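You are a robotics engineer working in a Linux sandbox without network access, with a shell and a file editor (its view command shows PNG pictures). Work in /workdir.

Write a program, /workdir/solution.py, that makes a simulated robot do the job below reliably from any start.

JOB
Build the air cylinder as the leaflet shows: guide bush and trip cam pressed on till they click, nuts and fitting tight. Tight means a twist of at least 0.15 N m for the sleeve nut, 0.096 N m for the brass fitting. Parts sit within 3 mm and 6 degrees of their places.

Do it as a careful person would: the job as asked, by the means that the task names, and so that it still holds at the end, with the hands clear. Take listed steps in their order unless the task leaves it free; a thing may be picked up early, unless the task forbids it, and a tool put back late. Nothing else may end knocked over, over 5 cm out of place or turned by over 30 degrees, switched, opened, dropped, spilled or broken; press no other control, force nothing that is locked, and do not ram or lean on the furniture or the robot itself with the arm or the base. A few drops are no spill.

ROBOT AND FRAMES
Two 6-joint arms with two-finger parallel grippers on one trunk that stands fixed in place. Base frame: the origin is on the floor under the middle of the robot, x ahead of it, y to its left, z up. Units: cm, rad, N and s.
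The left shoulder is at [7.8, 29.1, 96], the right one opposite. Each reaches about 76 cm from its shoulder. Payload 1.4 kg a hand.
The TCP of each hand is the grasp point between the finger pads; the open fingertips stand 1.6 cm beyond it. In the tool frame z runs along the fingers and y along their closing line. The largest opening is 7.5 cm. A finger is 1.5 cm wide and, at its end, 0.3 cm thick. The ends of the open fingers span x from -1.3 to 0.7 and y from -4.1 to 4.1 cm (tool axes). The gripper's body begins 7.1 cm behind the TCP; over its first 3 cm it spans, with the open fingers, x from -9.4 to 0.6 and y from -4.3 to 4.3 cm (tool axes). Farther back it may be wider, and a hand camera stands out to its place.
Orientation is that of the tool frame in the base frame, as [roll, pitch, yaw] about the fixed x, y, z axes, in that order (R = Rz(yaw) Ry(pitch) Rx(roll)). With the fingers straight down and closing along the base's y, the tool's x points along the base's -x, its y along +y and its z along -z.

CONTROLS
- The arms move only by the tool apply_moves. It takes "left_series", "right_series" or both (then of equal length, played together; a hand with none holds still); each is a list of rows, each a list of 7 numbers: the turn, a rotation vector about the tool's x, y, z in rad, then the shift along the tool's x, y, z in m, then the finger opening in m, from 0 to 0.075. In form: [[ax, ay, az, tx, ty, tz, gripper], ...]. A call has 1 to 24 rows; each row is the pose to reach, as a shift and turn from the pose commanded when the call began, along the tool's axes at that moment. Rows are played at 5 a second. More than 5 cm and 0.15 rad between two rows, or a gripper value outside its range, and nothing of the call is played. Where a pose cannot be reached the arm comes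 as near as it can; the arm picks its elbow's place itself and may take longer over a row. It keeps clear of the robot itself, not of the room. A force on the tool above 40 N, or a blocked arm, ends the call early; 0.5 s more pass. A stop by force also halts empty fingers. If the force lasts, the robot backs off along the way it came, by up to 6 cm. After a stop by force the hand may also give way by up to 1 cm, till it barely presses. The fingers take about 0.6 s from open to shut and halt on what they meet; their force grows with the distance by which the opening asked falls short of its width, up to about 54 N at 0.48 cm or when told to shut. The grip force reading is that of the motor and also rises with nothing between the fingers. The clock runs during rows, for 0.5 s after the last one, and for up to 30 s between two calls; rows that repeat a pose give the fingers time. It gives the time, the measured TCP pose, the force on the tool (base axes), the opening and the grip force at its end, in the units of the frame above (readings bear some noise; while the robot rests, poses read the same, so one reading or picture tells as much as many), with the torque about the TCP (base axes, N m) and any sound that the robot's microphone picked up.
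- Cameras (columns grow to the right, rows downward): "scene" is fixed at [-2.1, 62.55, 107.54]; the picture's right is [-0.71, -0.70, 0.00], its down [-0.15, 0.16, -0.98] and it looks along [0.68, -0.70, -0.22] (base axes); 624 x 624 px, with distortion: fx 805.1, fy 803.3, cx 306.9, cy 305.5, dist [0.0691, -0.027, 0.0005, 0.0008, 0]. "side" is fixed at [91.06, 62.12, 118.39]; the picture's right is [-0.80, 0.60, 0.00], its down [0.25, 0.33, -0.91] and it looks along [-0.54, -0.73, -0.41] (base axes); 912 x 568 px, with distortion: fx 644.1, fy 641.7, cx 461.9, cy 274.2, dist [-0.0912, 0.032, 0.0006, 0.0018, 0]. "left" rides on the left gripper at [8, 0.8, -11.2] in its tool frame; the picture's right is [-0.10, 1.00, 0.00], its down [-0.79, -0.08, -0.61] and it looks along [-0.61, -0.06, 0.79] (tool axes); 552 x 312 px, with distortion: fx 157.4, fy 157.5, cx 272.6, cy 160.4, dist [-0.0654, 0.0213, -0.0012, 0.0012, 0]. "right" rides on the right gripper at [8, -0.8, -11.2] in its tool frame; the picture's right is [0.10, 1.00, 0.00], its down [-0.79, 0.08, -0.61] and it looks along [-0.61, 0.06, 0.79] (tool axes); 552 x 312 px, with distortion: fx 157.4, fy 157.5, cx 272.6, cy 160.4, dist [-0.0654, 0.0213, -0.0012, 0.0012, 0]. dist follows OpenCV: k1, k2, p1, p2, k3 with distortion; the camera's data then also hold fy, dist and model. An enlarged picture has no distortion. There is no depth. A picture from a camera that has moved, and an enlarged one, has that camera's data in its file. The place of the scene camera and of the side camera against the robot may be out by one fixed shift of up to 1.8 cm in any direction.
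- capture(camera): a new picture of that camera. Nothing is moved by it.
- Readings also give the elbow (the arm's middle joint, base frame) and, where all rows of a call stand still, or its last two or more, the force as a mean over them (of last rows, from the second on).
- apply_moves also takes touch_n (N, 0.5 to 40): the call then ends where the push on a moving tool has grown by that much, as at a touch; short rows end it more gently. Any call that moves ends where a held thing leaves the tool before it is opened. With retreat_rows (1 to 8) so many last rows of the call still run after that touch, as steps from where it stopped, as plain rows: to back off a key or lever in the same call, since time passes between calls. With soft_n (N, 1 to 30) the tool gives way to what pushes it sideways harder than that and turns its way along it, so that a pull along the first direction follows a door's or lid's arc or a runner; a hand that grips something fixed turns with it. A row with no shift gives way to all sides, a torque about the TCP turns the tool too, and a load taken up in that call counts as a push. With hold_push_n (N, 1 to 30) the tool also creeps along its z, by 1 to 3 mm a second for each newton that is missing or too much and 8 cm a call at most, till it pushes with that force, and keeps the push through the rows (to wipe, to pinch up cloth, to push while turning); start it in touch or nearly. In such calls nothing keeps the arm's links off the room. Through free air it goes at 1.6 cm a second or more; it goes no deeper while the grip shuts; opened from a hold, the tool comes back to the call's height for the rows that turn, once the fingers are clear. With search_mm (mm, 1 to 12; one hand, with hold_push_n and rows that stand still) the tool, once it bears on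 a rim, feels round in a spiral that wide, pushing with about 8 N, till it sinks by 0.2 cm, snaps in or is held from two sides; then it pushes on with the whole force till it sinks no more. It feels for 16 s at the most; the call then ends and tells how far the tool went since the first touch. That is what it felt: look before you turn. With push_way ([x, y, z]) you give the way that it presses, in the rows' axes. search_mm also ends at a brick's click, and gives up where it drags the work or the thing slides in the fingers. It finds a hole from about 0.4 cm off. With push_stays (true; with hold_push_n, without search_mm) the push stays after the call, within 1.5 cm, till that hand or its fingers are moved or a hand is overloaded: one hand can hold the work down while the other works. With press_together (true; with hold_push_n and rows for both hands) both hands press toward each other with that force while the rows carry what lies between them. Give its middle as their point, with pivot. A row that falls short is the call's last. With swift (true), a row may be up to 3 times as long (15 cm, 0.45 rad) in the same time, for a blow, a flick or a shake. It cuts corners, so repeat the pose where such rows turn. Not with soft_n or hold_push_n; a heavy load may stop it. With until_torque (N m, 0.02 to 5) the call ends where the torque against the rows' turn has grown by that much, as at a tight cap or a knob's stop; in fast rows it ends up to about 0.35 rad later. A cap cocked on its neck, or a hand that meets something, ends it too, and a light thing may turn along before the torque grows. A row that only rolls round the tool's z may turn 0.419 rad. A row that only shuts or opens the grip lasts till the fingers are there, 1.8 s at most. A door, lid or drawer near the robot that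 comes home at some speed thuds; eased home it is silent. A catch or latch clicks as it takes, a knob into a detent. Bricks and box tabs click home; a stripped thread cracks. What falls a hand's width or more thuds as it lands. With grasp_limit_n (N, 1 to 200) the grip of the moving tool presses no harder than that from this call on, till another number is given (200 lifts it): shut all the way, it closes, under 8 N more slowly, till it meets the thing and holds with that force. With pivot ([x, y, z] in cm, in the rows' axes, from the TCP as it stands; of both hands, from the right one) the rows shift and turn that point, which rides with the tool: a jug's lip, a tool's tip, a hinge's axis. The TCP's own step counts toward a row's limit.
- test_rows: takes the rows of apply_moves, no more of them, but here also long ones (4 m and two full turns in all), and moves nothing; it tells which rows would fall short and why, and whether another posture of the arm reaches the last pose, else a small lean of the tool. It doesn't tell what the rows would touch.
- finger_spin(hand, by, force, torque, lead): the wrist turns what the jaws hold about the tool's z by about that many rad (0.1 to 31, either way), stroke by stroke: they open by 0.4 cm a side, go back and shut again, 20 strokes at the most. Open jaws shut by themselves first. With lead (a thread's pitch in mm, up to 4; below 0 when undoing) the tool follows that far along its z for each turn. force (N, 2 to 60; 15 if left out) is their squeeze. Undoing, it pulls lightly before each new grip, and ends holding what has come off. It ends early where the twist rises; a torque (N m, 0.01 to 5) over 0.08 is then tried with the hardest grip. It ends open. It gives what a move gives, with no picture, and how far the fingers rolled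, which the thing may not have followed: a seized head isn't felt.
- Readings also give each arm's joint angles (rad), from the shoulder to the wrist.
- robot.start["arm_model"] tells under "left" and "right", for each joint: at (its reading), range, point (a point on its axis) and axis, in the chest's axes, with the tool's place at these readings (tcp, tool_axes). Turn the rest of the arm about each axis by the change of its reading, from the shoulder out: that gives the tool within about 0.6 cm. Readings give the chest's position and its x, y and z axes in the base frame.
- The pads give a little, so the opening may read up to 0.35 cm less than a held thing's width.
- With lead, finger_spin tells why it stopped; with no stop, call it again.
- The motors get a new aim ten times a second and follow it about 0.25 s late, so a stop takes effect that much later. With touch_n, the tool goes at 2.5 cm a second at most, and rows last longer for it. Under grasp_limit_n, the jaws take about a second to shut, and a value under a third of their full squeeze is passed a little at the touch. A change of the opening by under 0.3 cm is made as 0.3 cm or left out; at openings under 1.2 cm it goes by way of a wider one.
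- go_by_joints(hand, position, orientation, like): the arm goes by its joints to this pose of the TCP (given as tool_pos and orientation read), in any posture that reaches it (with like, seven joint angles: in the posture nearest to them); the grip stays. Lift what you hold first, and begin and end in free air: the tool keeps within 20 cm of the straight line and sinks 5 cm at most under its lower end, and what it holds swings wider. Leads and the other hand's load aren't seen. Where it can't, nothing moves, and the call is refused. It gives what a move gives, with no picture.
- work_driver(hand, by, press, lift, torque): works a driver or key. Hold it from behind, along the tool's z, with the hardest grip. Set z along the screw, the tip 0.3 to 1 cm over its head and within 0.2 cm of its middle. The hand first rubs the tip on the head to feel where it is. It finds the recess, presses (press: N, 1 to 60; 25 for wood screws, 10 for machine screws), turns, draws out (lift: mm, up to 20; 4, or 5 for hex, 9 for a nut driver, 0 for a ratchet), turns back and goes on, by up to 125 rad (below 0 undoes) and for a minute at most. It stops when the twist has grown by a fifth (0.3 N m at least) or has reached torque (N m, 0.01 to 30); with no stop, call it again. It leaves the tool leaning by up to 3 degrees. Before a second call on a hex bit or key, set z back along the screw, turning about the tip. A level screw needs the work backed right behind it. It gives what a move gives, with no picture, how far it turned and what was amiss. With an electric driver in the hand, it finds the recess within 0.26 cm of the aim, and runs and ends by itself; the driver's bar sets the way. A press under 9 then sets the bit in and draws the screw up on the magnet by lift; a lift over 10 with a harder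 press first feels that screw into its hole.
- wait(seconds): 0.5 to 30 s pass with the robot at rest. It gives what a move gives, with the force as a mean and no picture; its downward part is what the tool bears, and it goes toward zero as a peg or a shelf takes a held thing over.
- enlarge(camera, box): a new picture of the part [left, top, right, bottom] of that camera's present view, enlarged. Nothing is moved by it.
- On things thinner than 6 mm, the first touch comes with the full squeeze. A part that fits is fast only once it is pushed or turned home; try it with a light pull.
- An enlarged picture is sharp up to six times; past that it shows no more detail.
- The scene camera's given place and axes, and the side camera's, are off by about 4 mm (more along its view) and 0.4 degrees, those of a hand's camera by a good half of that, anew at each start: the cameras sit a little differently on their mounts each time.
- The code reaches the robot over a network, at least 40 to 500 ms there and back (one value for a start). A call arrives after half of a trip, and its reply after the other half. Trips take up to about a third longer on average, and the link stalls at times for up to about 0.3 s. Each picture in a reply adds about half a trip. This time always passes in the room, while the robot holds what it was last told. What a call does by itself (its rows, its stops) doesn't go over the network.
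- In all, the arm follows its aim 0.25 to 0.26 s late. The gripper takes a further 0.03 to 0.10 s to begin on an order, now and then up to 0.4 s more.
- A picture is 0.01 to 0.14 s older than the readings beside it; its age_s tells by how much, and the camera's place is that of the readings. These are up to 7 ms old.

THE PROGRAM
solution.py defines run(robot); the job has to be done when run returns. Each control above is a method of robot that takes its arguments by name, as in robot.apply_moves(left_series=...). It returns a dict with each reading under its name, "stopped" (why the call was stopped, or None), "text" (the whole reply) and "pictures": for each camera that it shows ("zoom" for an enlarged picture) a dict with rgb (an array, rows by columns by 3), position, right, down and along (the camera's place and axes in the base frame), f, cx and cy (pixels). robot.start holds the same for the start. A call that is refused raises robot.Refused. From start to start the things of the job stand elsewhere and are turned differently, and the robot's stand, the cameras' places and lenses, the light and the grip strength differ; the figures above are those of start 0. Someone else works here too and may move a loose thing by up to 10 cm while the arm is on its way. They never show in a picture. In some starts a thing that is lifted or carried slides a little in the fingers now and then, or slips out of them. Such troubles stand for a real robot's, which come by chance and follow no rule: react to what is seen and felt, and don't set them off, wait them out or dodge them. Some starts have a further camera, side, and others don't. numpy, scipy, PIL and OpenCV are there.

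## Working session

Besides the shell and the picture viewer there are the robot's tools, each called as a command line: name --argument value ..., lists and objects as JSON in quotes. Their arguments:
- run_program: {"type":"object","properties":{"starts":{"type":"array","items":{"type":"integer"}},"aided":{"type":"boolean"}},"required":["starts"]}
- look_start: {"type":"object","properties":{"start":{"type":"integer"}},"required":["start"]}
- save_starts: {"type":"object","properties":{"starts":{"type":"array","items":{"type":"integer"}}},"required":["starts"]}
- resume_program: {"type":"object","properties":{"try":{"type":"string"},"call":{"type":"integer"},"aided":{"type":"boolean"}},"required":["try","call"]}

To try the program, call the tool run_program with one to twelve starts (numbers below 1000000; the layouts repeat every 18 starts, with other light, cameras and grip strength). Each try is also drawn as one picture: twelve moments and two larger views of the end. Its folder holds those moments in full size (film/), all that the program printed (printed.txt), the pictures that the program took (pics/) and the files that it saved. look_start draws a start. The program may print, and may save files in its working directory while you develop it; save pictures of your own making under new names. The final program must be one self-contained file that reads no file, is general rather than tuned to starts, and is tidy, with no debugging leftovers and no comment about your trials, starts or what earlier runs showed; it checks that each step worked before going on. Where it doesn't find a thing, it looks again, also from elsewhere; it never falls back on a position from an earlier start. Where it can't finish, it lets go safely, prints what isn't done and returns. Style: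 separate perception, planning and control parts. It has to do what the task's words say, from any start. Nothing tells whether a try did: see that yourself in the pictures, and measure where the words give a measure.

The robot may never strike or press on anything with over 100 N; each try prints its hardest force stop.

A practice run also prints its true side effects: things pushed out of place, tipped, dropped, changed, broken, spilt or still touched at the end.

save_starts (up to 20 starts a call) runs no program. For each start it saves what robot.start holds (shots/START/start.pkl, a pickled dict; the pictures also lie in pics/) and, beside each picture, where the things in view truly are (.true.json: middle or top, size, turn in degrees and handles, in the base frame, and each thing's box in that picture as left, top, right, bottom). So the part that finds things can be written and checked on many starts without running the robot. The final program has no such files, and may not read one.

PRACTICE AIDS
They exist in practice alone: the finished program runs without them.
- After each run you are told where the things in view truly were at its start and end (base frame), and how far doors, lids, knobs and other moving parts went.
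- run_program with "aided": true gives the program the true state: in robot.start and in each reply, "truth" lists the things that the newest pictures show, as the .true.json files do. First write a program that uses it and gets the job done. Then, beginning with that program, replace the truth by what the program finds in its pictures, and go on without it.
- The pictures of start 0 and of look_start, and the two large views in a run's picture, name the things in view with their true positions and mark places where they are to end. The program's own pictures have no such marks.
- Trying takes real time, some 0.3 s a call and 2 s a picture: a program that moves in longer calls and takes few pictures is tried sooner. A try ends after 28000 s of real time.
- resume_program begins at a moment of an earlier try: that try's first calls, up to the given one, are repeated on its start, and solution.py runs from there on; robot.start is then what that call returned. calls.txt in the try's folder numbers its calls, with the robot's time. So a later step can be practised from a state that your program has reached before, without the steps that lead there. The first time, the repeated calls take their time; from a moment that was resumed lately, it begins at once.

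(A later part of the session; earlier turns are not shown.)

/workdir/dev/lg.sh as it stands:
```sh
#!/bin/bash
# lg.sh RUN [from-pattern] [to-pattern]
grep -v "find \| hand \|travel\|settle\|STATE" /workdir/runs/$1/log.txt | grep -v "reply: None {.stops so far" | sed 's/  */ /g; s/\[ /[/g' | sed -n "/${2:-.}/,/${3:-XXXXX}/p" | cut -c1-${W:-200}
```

```bash
cd /workdir && W=190 dev/lg.sh 020_start5 "STEP 23 " | sed 's/the commanded pose.*//; s/ tilt / t/g' | grep -v "reply: stopped in row.*torque\|misfit\|grip width 1" | cut -d' ' -f3- | cut -c1-170; ls runs/020_start5 | head -50 | tr '\n' ' '; awk '$1>=292 && $1<=314' runs/020_start5/trace.txt | sed 's/  */ /g; s/the commanded pose.*got//' | cut -c1-330
```

```text
#962 STEP 23 press on the trip cam
#962 PLAN trip cam 1.0 [r t19 l20 r2 c0.0 at [-15. -16.7 1.2]] [r t20 l20 r2 c0.9 at [0. 0. 16.9]]
#968 lying trip cam merit 0.99 [0.011 0.017 -0.009 0.013 -0.004 -0. ] | at [-14.99 -16.69 1.2 ] t0.5 | true [-15. -16.7 1.2] t0
#970 grip width 2.33 of 2.40 force 16.3
#976 held trip cam merit 0.95 n 397 [0.011 -0.023 -0.023 0.01 0.007 -0.004] | at [-0.09 -0.05 19.62] t0.7 | true [-0.1 0. 19.6] t0
#976 guide guide bush merit 0.92 n 230 [0.051 0.025 -0.011 0.007 -0.01 0. ] | at [0.06 0. 14.31] t0.9 | true [0. 0. 14.4] t0
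#984 held trip cam merit 0.99 n 401 [0.003 0.012 -0.005 -0. -0.007 0. ] | at [0.03 0.02 16.87] t0.6 | true [0.1 0.1 16.9] t0
#984 insert 0 miss [0.002 0.03 -0.029] stirred False caught True F [0.5, 0.8, 7.1]
#990 lying trip cam merit 0.84 [0.035 0.028 0.015 -0.004 0.003 -0.001] | at [0.03 0.03 16.92] t0.3 | true [0.1 0. 16.9] t0
#995 lying trip cam merit 0.82 [-0.021 0.039 -0.01 0.016 -0. -0. ] | at [0.01 0.07 16.9 ] t0.7 | true [0.1 0. 16.9] t0
#1000 grip width 2.29 of 2.40 force 54.9
#1001 reply: stopped in row 6 (right hand): the force on the tool changed by as much as was asked; 
#1001 pressed 16 z -0.16 F [-0.3, -0.6, 1.5] 2 | true [0.1 0. 16.8] yaw 59.0 t0 
#1008 lying trip cam merit 0.75 [0.029 0.002 -0.002 -0.003 -0.007 -0. ] | at [0.03 0. 16.8 ] t0.5 | true [0.1 0. 16.8] t0
#1008 STEP 24 screw on a brass fitting
#1008 PLAN brass fitting 1.2 [r t39 l-50 r2 c0.7 at [-0.9 15.7 0.9]] [r t49 l-50 r4 c0.2 at [0. -6.4 4.4]]
#1014 lying brass fitting merit 0.75 [0.265 0.259 0.014 -0.011 -0.012 -0.005] | at [-0.65 15.98 0.89] t88.5 | true [-0.6 16. 0.9] t90
#1015 PLAN brass fitting 1.1 [r t38 l-50 r2 c0.6 at [-0.6 16. 0.9]] [r t49 l-50 r4 c0.2 at [0. -6.4 4.4]]
#1020 lying brass fitting merit 0.73 [0.004 -0.008 0.001 0.004 0.004 -0.002] | at [-0.64 15.97 0.89] t88.8 | true [-0.6 16. 0.9] t90
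#1029 held brass fitting merit 0.98 n 316 [0.027 0.009 -0.009 -0.001 -0.023 -0.001] | at [-0.12 -6.45 8.19] t2.3 | true [-0.1 -6.5 8.3] t3
#1034 held brass fitting merit 1.05 n 305 [0.04 -0.004 -0.052 0.003 0. 0.004] | at [-0.1 -6.53 5.85] t1.5 | true [0. -6.5 5.9] t2
#1040 held brass fitting merit 1.04 n 300 [0.006 0. -0.01 0.001 0.001 0.001] | at [0.01 -6.4 4.48] t0.7 | true [0. -6.4 4.5] t1
#1040 insert 0 miss [-0.008 -0.018 0.033] stirred False caught True F [-0.7, -0.5, -0.3]
#1046 lying brass fitting merit 0.86 [0.106 0.174 -0.049 0.135 -0.076 0. ] | at [0.11 -6.23 4.4 ] t8.9 | true [0. -6.4 4.4] t0
#1046 PLAN brass fitting 0.3 [r t28 l-20 r4 c0.1 at [0.1 -6.2 4.4]] [r t19 l-20 r4 c0.0 at [0. -6.4 4.4]]
#1051 lying brass fitting merit 0.94 [-0.082 -0.202 -0.012 -0.134 0.082 0. ] | at [0.02 -6.43 4.39] t0.4 | true [0. -6.4 4.4] t0
#1051 STROKE [r t29 l-30 r4 c0.4 at [0. -6.4 4.4]] 0.85 -0.92
#1056 lying brass fitting merit 0.94 [-0.021 -0.007 0.022 -0.012 -0.04 -0. ] | at [0. -6.43 4.41] t2.0 | true [0. -6.4 4.4] t0
#1060 turn 1.76 total 1.8 height 0.23 limit 0.21 False off [0.068 0.061 -0.02 ] F [2.5, -0.1, -2.2] T [0.07, 0.01, 0.03] | true [0. -6.4 4.4] yaw 125.0 t0 
#1062 turn 1.77 total 3.5 height 0.20 limit 0.21 False off [0.038 0.041 -0.032] F [0.9, -1.0, 0.8] T [-0.03, -0.04, 0.03] | true [0. -6.4 4.4] yaw 23.0 t0 
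#1064 turn 1.77 total 5.3 height 0.18 limit 0.21 False off [0.031 0.02 -0.012] F [2.7, -0.6, -2.0] T [0.21, 0.06, -0.02] | true [0. -6.4 4.4] yaw -78.0 t0 
#1066 turn 1.76 total 7.1 height 0.15 limit 0.21 False off [0.129 -0.038 -0.093] F [1.7, 0.2, 0.8] T [-0.14, 0.21, 0.06] | true [0. -6.4 4.3] yaw -179.0 t0 
#1068 turn 1.76 total 8.8 height 0.12 limit 0.21 False off [0.02 -0.056 -0.094] F [2.1, 0.1, 0.0] T [0.03, 0.0, 0.05] | true [0. -6.4 4.3] yaw 80.0 t0 
#1070 turn 1.76 total 10.6 height 0.09 limit 0.21 False off [0.041 -0.172 -0.023] F [1.7, -0.3, -3.5] T [0.14, 0.0, 0.04] | true [0. -6.4 4.3] yaw -21.0 t0 
#1072 turn 1.76 total 12.3 height 0.06 limit 0.21 False off [0.023 -0.112 -0.043] F [1.7, 0.7, -4.6] T [0.21, -0.05, 0.04] | true [0. -6.4 4.3] yaw -122.0 t0 
#1074 turn 1.76 total 14.1 height 0.04 limit 0.21 False off [-0.01 -0.183 -0.018] F [2.8, -0.1, 0.7] T [-0.24, 0.45, 0.09] | true [0. -6.4 4.2] yaw 138.0 t0 
#1076 turn 1.75 total 15.9 height 0.01 limit 0.21 False off [0.033 0.063 -0.01 ] F [0.4, -1.5, -0.2] T [0.07, 0.02, 0.07] | true [0. -6.4 4.2] yaw 37.0 t0 
#1078 turn 1.75 total 17.6 height 0.00 limit 0.21 False off [-0.085 -0.228 0.004] F [-0.5, 0.4, 1.0] T [-0.19, 0.01, 0.06] | true [0. -6.4 4.2] yaw -63.0 t0 
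#1080 turn 1.27 total 18.9 height 0.00 limit 0.21 True off [-0.024 -0.119 -0.026] F [-2.0, 0.5, 1.0] T [-0.01, -0.08, -0.1] | true [0. -6.4 4.2] yaw -133.0 t0 
#1082 turn 0.07 total 18.9 height 0.00 limit 0.21 True off [-0.049 -0.074 0.071] F [-2.5, 0.3, -0.7] T [0.11, -0.03, -0.13] | true [0. -6.4 4.2] yaw -131.0 t0 
#1090 lying brass fitting merit 0.87 [-0.004 -0.033 -0.009 0.005 -0.038 -0. ] | at [-0. -6.43 4.14] t2.2 | true [0. -6.4 4.2] t0
#1090 STEP 25 take the hands clear
calls.txt film film.png fits log.txt pics printed.txt solution.py state_0_0.pkl state_10_405.pkl state_11_433.pkl state_12_515.pkl state_13_600.pkl state_14_696.pkl state_15_781.pkl state_16_807.pkl state_17_836.pkl state_18_864.pkl state_19_884.pkl state_1_56.pkl state_20_904.pkl state_21_924.pkl state_22_944.pkl state_23_962.pkl state_24_1008.pkl state_25_1090.pkl state_2_116.pkl state_3_151.pkl state_4_190.pkl state_5_219.pkl state_6_247.pkl state_7_320.pkl state_8_349.pkl state_9_378.pkl trace.txt 292 484.9 apply_moves right 1 [0. 0. 0. 0. 0. 0. 0.] {'grasp_limit_n': 200} pos [39.53, -13.19, 91.17] F [-1.5, -0.9, -1.2] T [0.03, -0.01, -0.02] w 2.17 55.0 None {}
293 486.7 apply_moves right 8 [-0.004 -0.001 0.001 -0.224 0.071 1.416 0. ] {'touch_n': 16} pos [39.5, -13.26, 91.16] F [-1.9, -1.6, 1.3] T [0.03, 0.02, 0.03] w 2.17 54.8 stopped in row 6 (right hand): the force on the tool changed by as much as was asked;  {}
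294 487.7 apply_moves right 1 [ 0. 0.005 0.001 0.083 0.128 -0.02 0. ] {} pos [39.51, -13.29, 91.2] F [1.8, 1.5, 2.2] T [0.02, 0.02, -0.05] w 2.17 55.0 None {}
295 490.1 apply_moves right 10 [ 0.001 -0. 0. -0.364 0.038 1.93 0. ] {'touch_n': 22} pos [39.53, -13.32, 91.17] F [-2.4, 0.8, 3.6] T [0.01, 0.03, 0.0] w 2.17 55.1 stopped in row 8 (right hand): the force on the tool changed by as much as was asked;  {}
296 491.1 apply_moves right 1 [ 0.005 0.014 -0.002 0.066 0.026 -0.018 0. ] {} pos [39.53, -13.31, 91.2] F [-0.2, 2.2, 6.3] T [0.06, 0.12, -0.02] w 2.17 55.0 None {}
297 494.2 apply_moves right 13 [ 0.002 0.002 0. -0.542 0.033 2.462 0. ] {'touch_n': 28} pos [39.44, -13.33, 91.05] F [-3.1, 3.6, 14.4] T [0.04, 0.28, -0.04] w 2.17 55.5 stopped in row 12 (right hand): the force on the tool changed by as much as was asked;  {}
298 495.1 apply_moves right 1 [ 0.007 0.028 -0.009 -0.082 0.069 0.083 0. ] {} pos [39.4, -13.31, 91.05] F [-5.2, 3.6, 17.1] T [0.08, 0.4, 0.0] w 2.17 55.2 None {}
299 497.8 apply_moves right 16 [ 0.004 0.025 -0.011 -0.786 0.077 2.996 0. ] {'touch_n': 34} pos [39.36, -13.29, 91.1] F [-5.4, 4.9, 15.5] T [0.01, 0.26, -0.09] w 2.17 54.5 stopped in row 11 (right hand): the force on the tool passed its limit at 44 N (the readings are from after the stop); the commanded pose is now the measured 
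300 498.8 apply_moves right 1 [-0. -0. -0. -0. 0. 0. 0.] {} pos [39.36, -13.28, 91.09] F [-5.6, 3.5, 14.0] T [0.01, 0.31, -0.04] w 2.17 55.0 None {'stops so far': '1, the hardest at 44 N'}
301 499.9 apply_moves right 1 [0. 0. 0. 0. 0. 0. 3.7] {} pos [39.26, -13.46, 90.42] F [0.7, 0.3, 0.6] T [-0.04, 0.01, -0.02] w 3.66 0.2 None {'stops so far': '1, the hardest at 44 N'}
302 501.8 apply_moves right 6 [-0.007 -0.014 0.003 1.593 0.087 -4.682 3.7 ] {} pos [39.11, -13.7, 95.14] F [-0.7, 0.3, -0.6] T [0.0, -0.02, 0.01] w 3.66 0.1 None {'stops so far': '1, the hardest at 44 N'}
303 508.4 apply_moves right 22 [-0.403 -0.144 2.466 -2.043 3.695 0.352 3.7 ] {} pos [35.54, -15.32, 94.39] F [-0.1, -0.3, 0.0] T [0.0, 0.05, 0.0] w 3.66 0.1 None {'stops so far': '1, the hardest at 44 N'}
304 510.8 apply_moves right 8 [-0.071 0.113 0.94 -3.166 1.756 -1.255 3.7 ] {} pos [38.71, -13.84, 95.54] F [1.1, 0.3, -0.3] T [0.0, 0.0, 0.01] w 3.66 0.0 None {'stops so far': '1, the hardest at 44 N'}
309 514.3 apply_moves right 1 [-0.017 -0.01 -0.004 0.152 0.221 -0.791 3.7 ] {} pos [38.94, -13.76, 96.31] F [3.2, 1.0, 0.5] T [0.0, 0.04, 0.03] w 3.66 0.2 None {'stops so far': '1, the hardest at 44 N'}
310 517.4 apply_moves right 12 [ 0. -0. -0. -0.839 -0.148 5.513 3.7 ] {'touch_n': 15} pos [38.75, -13.68, 90.83] F [1.4, -0.2, 0.2] T [0.01, 0.0, 0.01] w 3.66 0.1 None {'stops so far': '1, the hardest at 44 N'}
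311 519.0 apply_moves right 4 [-0. 0. 0. -0.03 0.08 -0.081 3.7 ] {} pos [38.9, -13.66, 90.95] F [-0.7, 0.4, 0.0] T [0.02, 0.02, -0.03] w 3.66 0.0 None {'stops so far': '1, the hardest at 44 N'}
312 520.1 apply_moves right 1 [0. 0. 0. 0. 0. 0. 0.] {'grasp_limit_n': 200} pos [38.87, -13.67, 90.93] F [-0.7, -0.1, 2.6] T [-0.01, -0.03, 0.0] w 2.17 54.8 None {'stops so far': '1, the hardest at 44 N'}
313 522.2 apply_moves right 7 [ 0.001 0.002 -0. -0.207 -0.03 1.354 0. ] {'touch_n': 16} pos [38.77, -13.58, 90.85] F [0.9, -0.6, -0.5] T [0.03, 0.0, 0.01] w 2.17 54.7 stopped in row 7 (right hand): the force on the tool changed by as much as was asked;  {'heard': 'snap', 'stops so far': '1, the hardest at 44 N'}
314 523.2 apply_moves right 1 [-0.003 0.013 0.003 0.126 -0.024 -0.011 0. ] {} pos [38.75, -13.6, 90.87] F [0.1, -0.9, -0.9] T [0.01, 0.0, -0.02] w 2.17 54.9 None {'stops so far': '1, the hardest at 44 N'}
```

View /workdir/runs/020_start5/film.png

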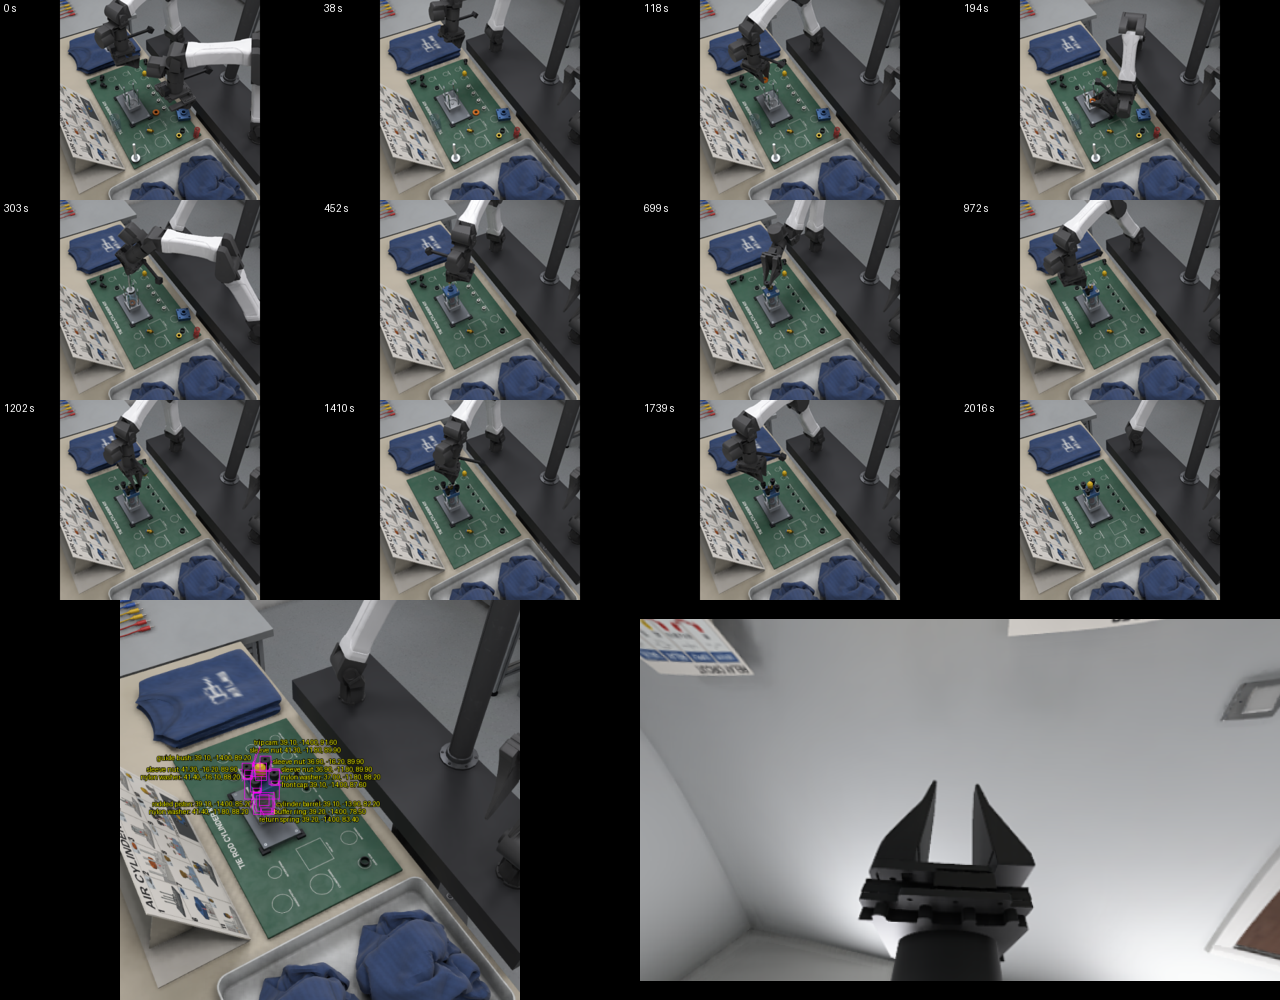

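```bash
cd /workdir && for r in 0 10; do echo == $r; W=150 dev/lg.sh 020_start$r "STEP 6 " | sed 's/the commanded pose.*//; s/ tilt / t/g' | grep -v "reply: stopped in row.*changed by\|misfit\|grip width\|lying" | cut -d' ' -f3- | head -38; done; grep -n "push\|snap" dev/e10.py dev/e11.py dev/e9.py | cut -c1-260; grep -h "snap" runs/01[4-7]*/trace.txt | cut -c1-300
```

```text
== 0
#414 STEP 6 press on the guide bush
#414 PLAN guide bush 1.9 [r t49 l50 r2 c0.1 at [-7.3 17.8 0.9]] [r t50 l50 r5 c1.1 at [0. 0. 14.5]]
#431 held guide bush merit 0.52 n 713 [0.021 0.07 0.229 0.007 0.14 -0.011] | at [-0.16 0.25 18.92] t8.2 | true [-0.3 0.1 18.7] t0
#431 held guide bush merit 0.53 n 700 [0.029 0.075 0.217 0.009 0.14 -0.011] | at [-0.17 0.24 18.92] t8.3 | true [-0.3 0.1 18.7] t0
#431 SETBACK the guide bush cannot be made out in the fingers
#431 FROM HAND guide bush rests [r t50 l50 r4 c0.1 at [-2.5 -22.5 0.9]]
#436 held guide bush merit 1.04 n 576 [0.148 0.003 0.098 -0.003 0.011 0.003] | at [-2.9 -22.4 4.48] t1.4 | true [-2.9 -22.4 4.5] t1
#445 PLAN guide bush 1.9 [r t49 l50 r2 c0.1 at [-2.4 -22.5 0.9]] [r t50 l50 r5 c1.1 at [0. 0. 14.5]]
#460 held guide bush merit 0.55 n 659 [0.127 0.046 -0.095 0.034 0.049 -0.045] | at [-0.19 -0.16 18.93] t3.6 | true [-0.2 -0.2 18.9] t
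#460 guide piston merit 0.81 n 263 [0.09 0.007 0.028 -0.003 -0.009 0. ] | at [0.17 -0.04 10.41] t0.4 | true [0.1 -0. 10.4] t0
#471 held guide bush merit 0.88 n 438 [-0.241 -0.009 -0.045 -0.032 0.049 0.046] | at [0.32 0.2 15.39] t3.3 | true [0.3 0.2 15.4] t4
#471 insert 0 miss [0.12 0.232 0.923] stirred True caught True F [-3.3, -1.2, 7.4]
#489 pressed 16 z -0.09 F [-8.5, 7.3, 6.0] 0 | true [0.1 -0. 14.5] yaw -174.0 t2 
#491 pressed 22 z -0.16 F [-11.4, 8.7, 6.6] 0 | true [0.1 -0.1 14.5] yaw -175.0 t3 
#493 pressed 28 z -0.28 F [-9.0, 6.3, 6.5] 0 | true [0.1 -0.1 14.5] yaw -175.0 t4 
#495 pressed 34 z -0.50 F [-13.0, 8.8, 19.4] 0 | true [0.3 -0.1 14.6] yaw -175.0 t3 
#498 SETBACK the guide bush does not click
#510 pressed 16 z -0.15 F [-9.4, -7.1, 5.1] 0 | true [0.1 -0. 14.5] yaw -160.0 t3 
#512 pressed 22 z -0.21 F [-10.3, -7.8, 6.9] 0 | true [0.1 -0. 14.5] yaw -159.0 t3 
#514 pressed 28 z -0.33 F [-7.8, -6.3, 6.4] 0 | true [0.1 0.1 14.5] yaw -158.0 t4 
#516 pressed 34 z -0.54 F [-12.5, -9.9, 17.9] 0 | true [0.1 0.1 14.5] yaw -158.0 t4 
#519 SETBACK the guide bush does not click
#529 pressed 16 z -0.22 F [-1.0, -0.5, 6.1] 0 | true [0.2 0.1 14.5] yaw -157.0 t2 
#531 pressed 22 z -0.38 F [-2.1, -4.0, 9.2] 0 | true [0. 0.1 14.5] yaw -155.0 t5 
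#533 pressed 28 z -0.50 F [0.4, -2.6, 13.1] 0 | true [-0.1 -0. 14.5] yaw -154.0 t6 
#535 pressed 34 z -0.64 F [0.6, -2.7, 17.4] 0 | true [-0.1 0.1 14.5] yaw -153.0 t6 
#538 SETBACK the guide bush does not click
#548 pressed 16 z -0.16 F [-2.7, -1.3, 6.6] 0 | true [0.2 0.1 14.5] yaw -154.0 t2 
#550 pressed 22 z -0.28 F [-3.4, 0.6, 10.6] 0 | true [0.1 0.1 14.5] yaw -152.0 t4 
#552 pressed 28 z -0.38 F [-5.1, -0.9, 11.9] 0 | true [0.1 0.1 14.5] yaw -150.0 t5 
#554 pressed 34 z -0.57 F [-2.3, -1.0, 15.3] 0 | true [0.1 0.2 14.5] yaw -149.0 t6 
#557 SETBACK the guide bush does not click
#568 pressed 16 z -0.32 F [-2.9, 1.5, 5.9] 0 | true [0.2 -0. 14.5] yaw -151.0 t3 
#570 pressed 22 z -0.41 F [-4.2, 0.5, 9.6] 0 | true [0.1 -0. 14.5] yaw -153.0 t5 
#572 pressed 28 z -0.55 F [-2.8, 1.5, 13.3] 0 | true [0.1 -0.1 14.5] yaw -154.0 t5 
#574 pressed 34 z -0.66 F [-2.1, 1.3, 18.1] 0 | true [0.1 -0.1 14.6] yaw -154.0 t6 
#577 SETBACK the guide bush does not click
#588 pressed 16 z -0.19 F [-0.5, 2.4, 6.2] 0 | true [0.2 -0. 14.5] yaw -155.0 t2 
== 10
#310 STEP 6 press on the guide bush
#310 PLAN guide bush 1.4 [r t19 l-20 r2 c0.0 at [-17.5 3. 0.9]] [r t19 l-20 r6 c0.8 at [0. 0. 14.5]]
#325 held guide bush merit 0.89 n 403 [0.03 0.005 0.032 -0.006 0.033 -0.002] | at [-0.06 0.14 20.65] t1.1 | true [0. 0.1 20.6] t0
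#325 guide piston merit 0.69 n 231 [0.12 0.099 -0.143 -0.008 -0.01 -0. ] | at [0.09 -0.09 10.42] t0.3 | true [0.1 -0.1 10.4] t0
#331 held guide bush merit 0.86 n 264 [-0.048 -0.023 0.032 0.018 0.014 0.006] | at [0.02 -0.06 14.46] t2.0 | true [0.1 0. 14.5] t1
#331 insert 0 miss [-0.061 0.035 -0.008] stirred False caught True F [-0.2, -0.7, 1.9]
#347 pressed 16 z -0.03 F [0.1, -1.3, 2.0] 0 | true [0. 0.1 14.5] yaw 170.0 t0 
#349 pressed 22 z -0.05 F [-1.3, -3.2, 3.6] 0 | true [0. 0.1 14.5] yaw 170.0 t0 
#351 pressed 28 z -0.67 F [0.9, -18.6, 26.0] 0 | true [0. 0.2 14.5] yaw 170.0 t0 
#353 pressed 34 z -0.80 F [0.5, -24.2, 27.5] 0 | true [0. 0.2 14.5] yaw 170.0 t1 
#356 SETBACK the guide bush does not click
#367 pressed 16 z -0.11 F [-4.0, 1.5, 8.4] 0 | true [0.1 0.1 14.5] yaw 172.0 t3 
#369 pressed 22 z -0.31 F [-11.5, 0.9, 11.4] 0 | true [0.2 0. 14.5] yaw 173.0 t1 
#371 pressed 28 z -0.40 F [-11.1, 2.9, 13.2] 0 | true [0.3 0. 14.5] yaw 173.0 t1 
#373 pressed 34 z -0.53 F [-11.1, 3.9, 12.7] 0 | true [0.2 0. 14.5] yaw 172.0 t1 
#376 SETBACK the guide bush does not click
#389 pressed 16 z -0.14 F [0.5, 4.9, 8.2] 0 | true [0.1 -0.1 14.5] yaw 172.0 t1 
#391 pressed 22 z -0.23 F [-0.5, 10.2, 15.2] 0 | true [0. -0.1 14.5] yaw 171.0 t2 
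#393 pressed 28 z -0.12 F [-1.2, 13.0, 17.4] 0 | true [0. 0. 14.8] yaw 171.0 t4 
#395 pressed 34 z 0.06 F [-2.6, 14.3, 18.8] 0 | true [0. 0.1 15.1] yaw 171.0 t5 
#398 SETBACK the guide bush does not click
#411 pressed 16 z -0.30 F [-2.2, -1.3, 7.0] 0 | true [0.1 0. 14.5] yaw 170.0 t0 
#413 pressed 22 z -0.44 F [-8.0, -2.1, 9.9] 0 | true [0.1 0. 14.5] yaw 171.0 t0 
#415 pressed 28 z -0.56 F [-9.2, -3.2, 11.9] 0 | true [0.1 0. 14.5] yaw 171.0 t0 
#417 pressed 34 z -0.70 F [-11.4, 0.9, 12.2] 0 | true [0.1 0. 14.5] yaw 171.0 t0 
#420 SETBACK the guide bush does not click
#432 pressed 16 z -0.24 F [-1.1, -3.1, 7.8] 0 | true [0.1 0.1 14.5] yaw 173.0 t3 
#434 pressed 22 z -0.42 F [-0.7, -5.3, 13.7] 0 | true [0.1 0.1 14.5] yaw 176.0 t4 
#436 pressed 28 z -0.57 F [1.8, -3.9, 16.8] 0 | true [0. 0.1 14.5] yaw 178.0 t5 
#438 pressed 34 z -1.18 F [-2.0, -4.2, 28.5] 0 | true [-0.1 0.1 14.5] yaw -179.0 t6 
#441 SETBACK the guide bush does not click
#453 pressed 16 z -0.03 F [0.3, 1.3, -0.2] 0 | true [0.2 -0.1 14.5] yaw -174.0 t1 
#455 pressed 22 z -0.11 F [-5.4, 7.3, 1.7] 0 | true [0.2 -0.1 14.5] yaw -175.0 t1 
#457 pressed 28 z 0.02 F [-16.6, 22.9, 14.1] 0 | true [0.3 -0.3 15.1] yaw -177.0 t4 
#459 reply: stopped in row 1 (left hand): the force on the tool passed its limit at 40 N (the readings are from after the stop); the commande
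#460 SETBACK the left arm cannot reach there
#470 pressed 16 z -0.23 F [-9.4, 4.9, 8.5] 0 | true [0.2 -0.1 14.5] yaw -176.0 t3 
#472 pressed 22 z -0.19 F [-13.5, 7.2, 12.4] 0 | true [0.2 -0.1 14.6] yaw -174.0 t4 
dev/e10.py:40:        arm.play([arm.command] * 8, hold_push_n=f, push_way=down(arm)); status("pushed %d" % f)
dev/e10.py:49:        arm.play(rows, hold_push_n=4, push_way=down(arm)); status("first turn")
dev/e10.py:52:    arm.play([arm.command] * 8, hold_push_n=3, push_way=down(arm)); status("pushed back")
dev/e10.py:70:        done = arm.play(arc(S.back, -S.on, 0.14), until_torque=(0.08, 0.12, 0.16, 0.2, 0.25, 0.3, 0.4, 0.5, 0.7)[tight], **(dict(hold_push_n=3, push_way=down(arm)) if k < 4 else {}))
dev/e10.py:88:        arm.play([arm.command] * 7, hold_push_n=f, push_way=down(arm), grasp_limit_n=45); status("pushed %d" % f)
dev/e10.py:89:        if "snap" in job.rig.readings["text"]: break
401 517.4 apply_moves right 8 [0. 0. 0. 0. 0. 0. 0.] {'hold_push_n': 20, 'push_way': [-0.3623019002711592, 0.011342478751606136, 0.9319917817425626], 'grasp_limit_n': 50} pos [43.6, -2.8, 90.96] F [-0.7, -8.2, 20.5] T [-0.19, -0.01, -0.02] w 2.18 50.0 None {'heard': 'snap'}
283 463.5 apply_moves right 7 [0. 0. 0. 0. 0. 0. 0.] {'hold_push_n': 14, 'push_way': [0.3515748708551869, 0.00037976557835803085, 0.9361596904167923], 'grasp_limit_n': 45} pos [44.71, -2.78, 92.75] F [0.3, -0.5, 14.1] T [-0.08, 0.13, -0.01] w 2.3 39.9 None {'heard': 'snap'}
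251 417.2 apply_moves right 7 [0. 0. 0. 0. 0. 0. 0.] {'hold_push_n': 14, 'push_way': [-0.19768699379605228, -0.00031852044780711526, 0.9802651432284041], 'grasp_limit_n': 45} pos [44.67, -13.47, 93.0] F [-3.1, 1.4, 12.8] T [0.04, 0.22, 0.03] w 2.33 39.3 None {'heard': 'snap'}
```

```bash
cd /workdir && awk '$1>=300 && $1<=317' runs/020_start6/trace.txt | sed 's/  */ /g; s/the commanded pose.*got//' | cut -c1-290; ls runs/020_start6/film; grep "#31[0-5] " runs/020_start6/log.txt | cut -c1-200
```

```text
300 479.7 apply_moves right 4 [ 0. 0. 0. -0.075 0.028 0.023 3.7 ] {} pos [54.12, -4.06, 91.02] F [-0.5, 0.6, 0.7] T [-0.02, 0.0, -0.01] w 3.56 0.0 None {}
301 480.9 apply_moves right 1 [0. 0. 0. 0. 0. 0. 0.] {'grasp_limit_n': 200} pos [54.1, -4.0, 90.96] F [1.8, -0.7, 1.6] T [-0.05, 0.0, -0.01] w 2.18 58.3 None {}
302 483.2 apply_moves right 7 [ 0.007 -0.004 -0.006 -0.863 -0.053 1.096 0. ] {'touch_n': 16} pos [54.04, -3.82, 90.74] F [-1.7, -4.5, 8.0] T [-0.19, 0.03, -0.01] w 2.18 58.5 None {}
303 484.4 apply_moves right 2 [ 0.006 0.042 -0.003 0.929 -0.037 -0.826 0. ] {} pos [54.03, -3.84, 90.97] F [2.5, -3.6, 3.2] T [-0.16, 0.0, 0.04] w 2.18 57.6 None {}
304 487.1 apply_moves right 9 [ 0.002 0.007 -0.002 -1.204 -0.02 1.291 0. ] {'touch_n': 22} pos [53.96, -3.77, 90.65] F [-0.3, -7.3, 11.6] T [-0.26, 0.03, -0.01] w 2.18 57.7 None {}
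305 488.3 apply_moves right 2 [ 0.005 0.061 -0.006 1.189 -0.047 -1.179 0. ] {} pos [54.01, -3.81, 90.95] F [3.0, -2.6, 2.6] T [-0.1, 0.01, 0.03] w 2.18 58.4 None {}
306 491.5 apply_moves right 12 [ 0.002 0.011 -0.001 -1.649 0.032 1.518 0. ] {'touch_n': 28} pos [53.96, -3.77, 90.54] F [-2.2, -9.8, 13.3] T [-0.38, -0.08, -0.13] w 2.18 58.0 None {}
307 492.9 apply_moves right 3 [ 0.006 0.073 -0.01 1.581 -0.024 -1.424 0. ] {} pos [54.02, -3.85, 90.94] F [-0.5, -5.4, 2.3] T [-0.2, -0.11, -0.06] w 2.18 58.1 None {}
308 496.5 apply_moves right 14 [ 0.005 0.016 -0.001 -2.145 0.023 1.622 0. ] {'touch_n': 34} pos [53.89, -3.88, 90.49] F [-5.7, -10.6, 13.8] T [-0.47, -0.18, -0.35] w 2.18 57.5 None {}
309 497.9 apply_moves right 3 [ 0.01 0.092 -0.014 2.061 -0.099 -1.639 0. ] {} pos [53.9, -4.01, 90.91] F [-2.4, -2.9, 2.2] T [-0.14, -0.07, -0.06] w 2.18 58.0 None {}
310 504.2 apply_moves right 1 [0. 0. 0. 0. 0. 0. 3.7] {} pos [53.86, -4.07, 90.95] F [-0.6, -2.3, 1.3] T [-0.08, -0.05, -0.09] w 2.41 0.1 None {}
311 506.4 apply_moves right 7 [ 0.001 0.014 -0.003 4.944 0.023 -3.4 3.7 ] {} pos [54.06, -4.82, 92.04] F [-4.7, 1.3, -21.2] T [0.9, -0.15, 0.08] w 2.44 0.1 None {}
312 508.4 apply_moves right 22 [ -0.188 -1.824 -1.543 14.389 -25.418 -41.888 3.7 ] {} pos [53.87, -5.62, 91.65] F [7.1, 1.1, -11.0] T [1.51, 0.19, -0.07] w 2.44 0.1 stopped in row 4 (right hand): the force on the tool passed its limit at 40 N (the readings are from after the stop); the com
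313 510.2 apply_moves right 5 [ 0. 0. 0. 2.766 0.045 -2.371 3.7 ] {} pos [53.67, -6.49, 92.8] F [8.0, 3.6, -21.2] T [1.26, 0.0, 0.07] w 2.44 0.1 None {'stops so far': '1, the hardest at 40 N'}
314 512.8 apply_moves right 22 [-0.363 -1.697 -1.214 1.923 3.456 1.417 3.7 ] {} pos [52.9, -5.38, 93.79] F [-1.6, -0.2, -0.7] T [-0.02, -0.05, -0.04] w 2.48 0.0 stopped in row 6 (right hand): the force on the tool passed its limit at 40 N (the readings are from after the stop); the command
315 514.0 apply_moves right 2 [ 0. 0. 0. 0.99 0.303 -1.344 3.7 ] {} pos [52.88, -5.47, 95.55] F [-2.4, 0.3, -0.8] T [0.01, -0.03, -0.02] w 3.66 0.1 None {'stops so far': '2, the hardest at 40 N'}
316 519.2 apply_moves right 19 [ -0.221 -1.548 -1.277 4.837 -22.847 -46.034 3.7 ] {} pos [29.6, -35.03, 130.94] F [0.7, 0.7, -2.0] T [-0.01, -0.04, 0.02] w 3.66 0.1 None {'stops so far': '2, the hardest at 40 N'}
317 524.2 apply_moves left 20 [ 1.716 -0.104 0.385 27.166 -41.533 26.043 3.7 ] {} pos [53.71, -3.07, 96.41] F [-1.1, 0.9, 0.2] T [0.05, 0.05, 0.02] w 3.66 0.0 None {'stops so far': '2, the hardest at 40 N'}
00_0s.png
01_27s.png
02_51s.png
03_69s.png
04_120s.png
05_165s.png
06_214s.png
07_265s.png
08_336s.png
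09_418s.png
10_519s.png
11_589s.png
 947  506 #311 SETBACK the guide bush does not click
 955  508 #312    reply: stopped in row 4 (right hand): the force on the tool passed its limit at 40 N (the readings are from after the stop); the commanded pose is now the measured one {'stops so far
 963  510 #313    reply: None {'stops so far': '1, the hardest at 40 N'}
 963  510 #313 SETBACK the right arm was stopped on its way
 976  513 #314    reply: stopped in row 6 (right hand): the force on the tool passed its limit at 40 N (the readings are from after the stop); the commanded pose is now the measured one {'stops so far
 979  514 #315    reply: None {'stops so far': '2, the hardest at 40 N'}
 979  514 #315 SETBACK the right arm was stopped on its way
```

```bash
cd /workdir && W=175 dev/lg.sh 020_start0 "STEP 2 " "STEP 6 " | sed 's/the commanded pose.*//; s/ tilt / t/g' | grep -v "misfit.* [0-9][0-9]\.\|check" | cut -d' ' -f3- | awk '!/STEP 3/||1' | head -70; stat -c '%w %n' runs/020_start*/state_0_0.pkl
```

```text
189 #111 STEP 2 put in a barrel
189 #111 PLAN barrel 3.8 [l t49 l50 r2 c0.1 at [-7.6 24. 4.2]] [l t50 l50 r10 c3.2 at [0. 0. 10.3]]
206 #118 lying barrel merit 0.88 [0.01 0.005 0.05 -0.004 0.003 0.002] | at [-7.59 24.01 4.21] t0.2 | true [-7.6 24. 4.2] t0
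214 #120 grip width 4.32 of 4.40 force 13.5
220 #122 reply: stopped in row 12 (left hand): the held thing left the tool; 
222 #123 SETBACK the barrel slipped out of the fingers
278 #176 PLAN barrel 8.8 [l t51 l-40 r12 c0.1 at [11.4 15.5 2.2]] [l t51 l-40 r4 c0.7 at [-2.5 -22.5 2.2]]
316 #182 lying barrel merit 0.87 [-0.015 0.003 0.033 0.001 -0.001 -0.002] | at [11.41 15.53 2.19] t89.9 | true [11.4 15.6 2.2] t90
331 #186 grip width 4.32 of 4.40 force 13.8
333 #187 reply: stopped in row 6 (left hand): the held thing left the tool; 
336 #188 SETBACK the barrel slipped out of the fingers
389 #240 PLAN barrel 9.2 [l t50 l-40 r4 c0.3 at [8.7 20.6 2.2]] [l t50 l-40 r2 c0.2 at [-16. 15. 2.2]]
424 #246 lying barrel merit 0.78 [-0.026 -0.002 0.01 0.001 0. -0.002] | at [8.72 20.64 2.18] t89.9 | true [8.8 20.7 2.2] t90
434 #249 grip width 4.32 of 4.40 force 15.6
440 #255 held barrel merit 0.92 n 1213 [-0.163 0.017 -0.14 -0. -0.001 -0.001] | at [-15.84 15.12 4.83] t90.0 | true [-15.9 15.1 4.8] t90
450 #263 lying barrel merit 1.00 [-0.011 0.039 -0.018 0.002 0.002 -0. ] | at [-16.03 15.11 2.18] t90.0 | true [-16. 15.1 2.2] t90
450 #263 PLAN barrel 5.4 [l t42 l50 r4 c0.1 at [-16. 15.1 2.2]] [l t50 l50 r10 c4.6 at [0. 0. 10.3]]
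470 #269 lying barrel merit 0.99 [-0.004 -0.004 -0.004 -0. 0.001 -0. ] | at [-16.03 15.11 2.18] t90.0 | true [-16. 15.1 2.2] t90
479 #272 grip width 4.32 of 4.40 force 12.6
488 #279 held barrel merit 1.08 n 1283 [0.048 -0.066 -0.082 -0. -0.003 0.001] | at [-0.27 -0.19 20.3 ] t0.1 | true [-0.3 -0.2 20.3] t180
494 #284 held barrel merit 1.09 n 1183 [-0.001 0.045 0.053 0.003 0.001 -0.004] | at [-0.2 0.03 11.4 ] t0.1 | true [-0.2 0.1 11.4] t180
501 #291 held barrel merit 1.01 n 1169 [-0.007 -0. 0.01 0.001 0. -0.001] | at [-0. 0.02 10.34] t0.2 | true [0. -0. 10.3] t180
501 #291 insert 0 miss [-0.005 0.012 0.045] stirred False caught False F [1.3, -1.6, -0.1]
508 #297 lying barrel merit 1.05 [0.021 -0.037 -0.041 -0.003 -0.003 0. ] | at [0.02 -0.04 7.36] t0.2 | true [0. -0. 7.4] t180
508 #297 misfit barrel 0.16 IN
508 #297 STEP 3 put in a piston
508 #297 PLAN piston 0.3 [l t60 l60 r2 c0.2 at [12. 11.4 6.3]] [l t59 l60 r12 c0.1 at [0. 0. 10.4]]
517 #303 lying piston merit 0.70 [0.014 -0.01 0.021 0.002 0.003 0.001] | at [12.02 11.4 6.32] t0.1 | true [12. 11.4 6.2] t0
526 #305 grip width 1.15 of 1.16 force 27.8
531 #311 held piston merit 0.90 n 1101 [-0.156 0.01 -0.128 -0. 0.003 -0. ] | at [-0.31 0.35 22.08] t1.0 | true [-0.3 0.4 22. ] t1
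531 #311 guide barrel merit 0.00 n 0 [0. 0. 0. 0. 0. 0.] | at [0.02 -0.04 7.36] t0.2 | true [0. -0. 7.4] t180
538 #316 held piston merit 0.86 n 1227 [0.013 0.018 -0.01 0.001 -0.002 -0.003] | at [-0.02 0.1 18.78] t0.4 | true [0. 0.1 18.7] t1
538 #316 guide barrel merit 0.00 n 0 [0. 0. 0. 0. 0. 0.] | at [0.02 -0.04 7.36] t0.2 | true [0. -0. 7.4] t180
551 #324 held piston merit 0.96 n 175 [-0.093 -0.013 -0.091 0.002 0.006 -0.003] | at [0.19 -0.03 10.61] t0.9 | true [0.2 -0. 10.4] t1
551 #324 insert 0 miss [0.102 0.05 0.207] stirred False caught True F [-0.6, -0.8, 0.3]
559 #330 lying piston merit 1.23 [0.127 0.005 0.007 0.001 0.004 0. ] | at [0.13 0. 10.41] t0.2 | true [0.1 -0. 10.4] t0
559 #330 misfit piston 0.28 IN
559 #330 STEP 4 put in a spring
559 #330 PLAN spring 3.9 [l t60 l60 r6 c1.1 at [9.7 1.8 3. ]] [l t59 l60 r11 c2.2 at [0. 0. 10.]]
569 #336 lying spring merit 0.65 [-0.018 -0.073 -0.091 -0.061 0.032 -0.001] | at [9.65 1.72 2.89] t3.4 | true [9.7 1.8 3. ] t0
579 #339 grip width 2.38 of 2.40 force 6.6
586 #345 held spring merit 0.64 n 504 [-0.064 0.04 -0.211 -0.002 0.047 0.003] | at [-0.11 0.19 20.92] t3.0 | true [-0.1 0.2 20.9] t4
586 #345 guide piston merit 0.93 n 48 [-0.049 -0.051 -0.023 -0.004 0.003 0. ] | at [0.08 -0.05 10.38] t0.4 | true [0.1 -0. 10.4] t0
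600 #353 held spring merit 0.48 n 89 [0.062 -0.04 0.121 0.02 -0.053 -0.035] | at [0.13 -0.09 9.95] t3.2 | true [0.1 -0. 10.1] t2
600 #353 held spring merit 0.47 n 81 [0.109 -0.077 -0.05 0.026 0.017 -0.05 ] | at [-0.02 0.01 9.99] t3.8 | true [0.1 -0. 10.1] t2
600 #353 insert 0 miss [-0.05 0.051 0.013] stirred False caught True F [0.5, -0.1, 0.6]
609 #359 lying spring merit 0.91 [0.196 -0.04 -0.117 0.202 -0.062 0.007] | at [0.2 -0.04 8.43] t12.1 | true [0.2 -0. 8.6] t0
609 #359 misfit spring 0.53 IN
609 #359 STEP 5 put in a front cap
609 #359 misfit front cap 104.59 
609 #359 PLAN front cap 2.3 [l t50 l50 r2 c0.1 at [6.2 25.4 1.6]] [l t50 l50 r7 c2.2 at [0. 0. 12.8]]
617 #365 lying front cap merit 0.82 [-0.013 -0.007 -0.001 -0.001 0.003 -0.005] | at [6.19 25.39 1.59] t0.0 | true [6.2 25.4 1.6] t0
#368 grip width 5.80 of 5.80 force 21.2
#374 held front cap merit 0.49 n 2293 [0.16 0.067 0.027 -0.004 0.018 0.005] | at [-0.19 0.27 19.33] t1.9 | true [-0.1 0.3 19.3] t1
#374 held front cap merit 0.49 n 2295 [0.161 0.071 0.026 -0.005 0.018 0.005] | at [-0.19 0.27 19.33] t1.8 | true [-0.1 0.3 19.3] t1
#374 SETBACK the front cap cannot be made out in the fingers
#374 FROM HAND front cap rests [l t49 l50 r2 c0.1 at [-1. 24. 1.6]]
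#379 held front cap merit 0.77 n 2711 [-0.064 0.001 -0.047 0.002 0.001 0.001] | at [-1.15 23.81 3.75] t0.5 | true [-1.2 23.8 3.7] t0
#387 lying front cap merit 0.83 [-0.02 -0.138 -0.065 0.003 -0.007 -0.002] | at [-0.94 23.94 1.6 ] t0.1 | true [-0.9 24. 1.6] t0
#387 PLAN front cap 3.9 [l t50 l50 r2 c0.1 at [-0.9 23.9 1.6]] [l t50 l50 r7 c3.8 at [0. 0. 12.8]]
#392 lying front cap merit 0.85 [0.004 -0.001 -0.003 -0. 0. -0. ] | at [-0.93 23.94 1.6 ] t0.1 | true [-0.9 24. 1.6] t0
#394 grip width 5.80 of 5.80 force 21.1
#400 held front cap merit 0.76 n 2415 [0.159 -0.006 0.002 -0.005 0.004 -0.005] | at [-0.44 0.37 19.44] t1.2 | true [-0.4 0.4 19.4] t1
#408 held front cap merit 0.68 n 1963 [-0.014 0.005 0.019 0.003 -0.003 0.003] | at [0.04 -0.05 12.82] t0.4 | true [0. -0. 12.8] t1
#408 insert 0 miss [0.026 -0.052 0.023] stirred False caught True F [-4.2, 2.8, -1.1]
#414 lying front cap merit 0.78 [0.002 -0.058 -0.001 0. -0. -0.01 ] | at [0. -0.06 12.8 ] t0.0 | true [0. -0. 12.8] t0
#414 misfit front cap 0.23 IN
#414 STEP 6 press on the guide bush
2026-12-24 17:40:03.556404773 +0000 runs/020_start0/state_0_0.pkl
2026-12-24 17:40:09.900404773 +0000 runs/020_start10/state_0_0.pkl
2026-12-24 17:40:10.528404773 +0000 runs/020_start5/state_0_0.pkl
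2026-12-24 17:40:05.104404773 +0000 runs/020_start6/state_0_0.pkl
```

```bash
cd /workdir && awk '($1>=119 && $1<=124) || ($1>=184 && $1<=189)' runs/020_start0/trace.txt | sed 's/  */ /g; s/the commanded pose.*one//' | cut -c1-290; grep -n "#12[0-3] \|#18[2-8] " runs/020_start0/log.txt | sed 's/  */ /g' | grep "travel\|settle\|hand " | cut -c1-200; ls runs/020_start0/pics | sed -n '1,400p' | awk -F_ '$1>=369 && $1<=375 || $1>=425 && $1<=432' | grep png | tr '\n' ' '; python3 - <<'E'
import cv2,numpy as np
ims=[cv2.imread(f'/workdir/runs/020_start0/fits/{n:04d}.jpg') for n in (374,431,460)]
w=max(i.shape[1] for i in ims)
cv2.imwrite('/tmp/a.png',np.vstack([np.pad(i,((0,0),(0,w-i.shape[1]),(0,0))) for i in ims]))
E
```

```text
119 212.4 apply_moves left 5 [ 0.006 -0. 0.001 1.966 -0.177 1.511 5.8 ] {'touch_n': 15} pos [51.01, 25.39, 83.77] F [0.2, 1.1, 0.8] T [-0.02, 0.01, 0.03] w 5.8 0.1 None {}
120 214.5 apply_moves left 1 [0. 0. 0. 0. 0. 0. 0.] {'grasp_limit_n': 15} pos [50.95, 25.42, 83.63] F [0.4, 0.6, 0.3] T [-0.01, 0.01, -0.01] w 4.32 13.5 None {}
121 216.0 apply_moves left 3 [-0.003 0. 0.001 -1.892 -0.037 -1.625 0. ] {} pos [50.82, 25.34, 85.96] F [-2.9, 0.5, -1.2] T [0.03, -0.01, 0.0] w 4.32 13.9 None {}
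122 219.9 apply_moves left 16 [ -0.466 0.026 -0.396 -23.608 -14.633 7.585 0. ] {} pos [59.44, 12.7, 106.66] F [-2.8, 1.1, -1.5] T [-0.01, -0.09, 0.02] w 2.38 0.1 stopped in row 12 (left hand): the held thing left the tool;  {'heard': 'thud'}
123 222.3 wait right 0 {'seconds': 1.5} pos [29.75, -34.84, 131.06] F [-0.5, 1.0, -0.2] T [-0.01, 0.01, 0.01] w 3.85 0.0 None {}
124 223.9 apply_moves left 1 [0. 0. 0. 0. 0. 0. 7.5] {} pos [59.46, 12.7, 106.67] F [-0.3, -0.2, 0.4] T [0.05, -0.01, -0.01] w 7.49 0.1 None {}
184 327.1 apply_moves left 22 [-0. 0. -0. 7.827 2.736 6.639 5.8 ] {'touch_n': 15} pos [66.53, 15.25, 79.68] F [1.7, -1.1, 0.2] T [0.0, 0.09, 0.0] w 5.72 0.0 None {}
185 328.8 apply_moves left 4 [-0. 0. -0. 1.423 0.497 1.208 5.8 ] {'touch_n': 15} pos [66.51, 15.25, 77.73] F [-1.8, 1.4, 1.2] T [0.01, 0.03, 0.01] w 5.72 0.2 None {}
186 331.3 apply_moves left 1 [0. 0. 0. 0. 0. 0. 0.] {'grasp_limit_n': 15} pos [66.55, 15.26, 77.66] F [-1.1, 0.5, -0.5] T [0.0, -0.03, -0.03] w 4.32 13.8 None {}
187 333.3 apply_moves left 14 [-0. 0.003 0.001 -9.209 -3.256 -7.843 0. ] {} pos [66.53, 15.25, 82.37] F [2.2, 0.4, -1.0] T [-0.01, 0.02, 0.02] w 3.46 0.1 stopped in row 6 (left hand): the held thing left the tool;  {}
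188 335.6 wait right 0 {'seconds': 1.5} pos [29.82, -34.89, 131.08] F [-0.1, -0.1, -2.0] T [0.0, -0.03, -0.01] w 7.45 0.0 None {}
189 337.2 apply_moves left 1 [0. 0. 0. 0. 0. 0. 7.5] {} pos [66.55, 15.22, 82.37] F [0.5, 0.0, 1.0] T [-0.03, -0.03, -0.01] w 7.49 0.1 None {}
123: 572 329 #185 settle left [0.047 0.045 0.003]
```

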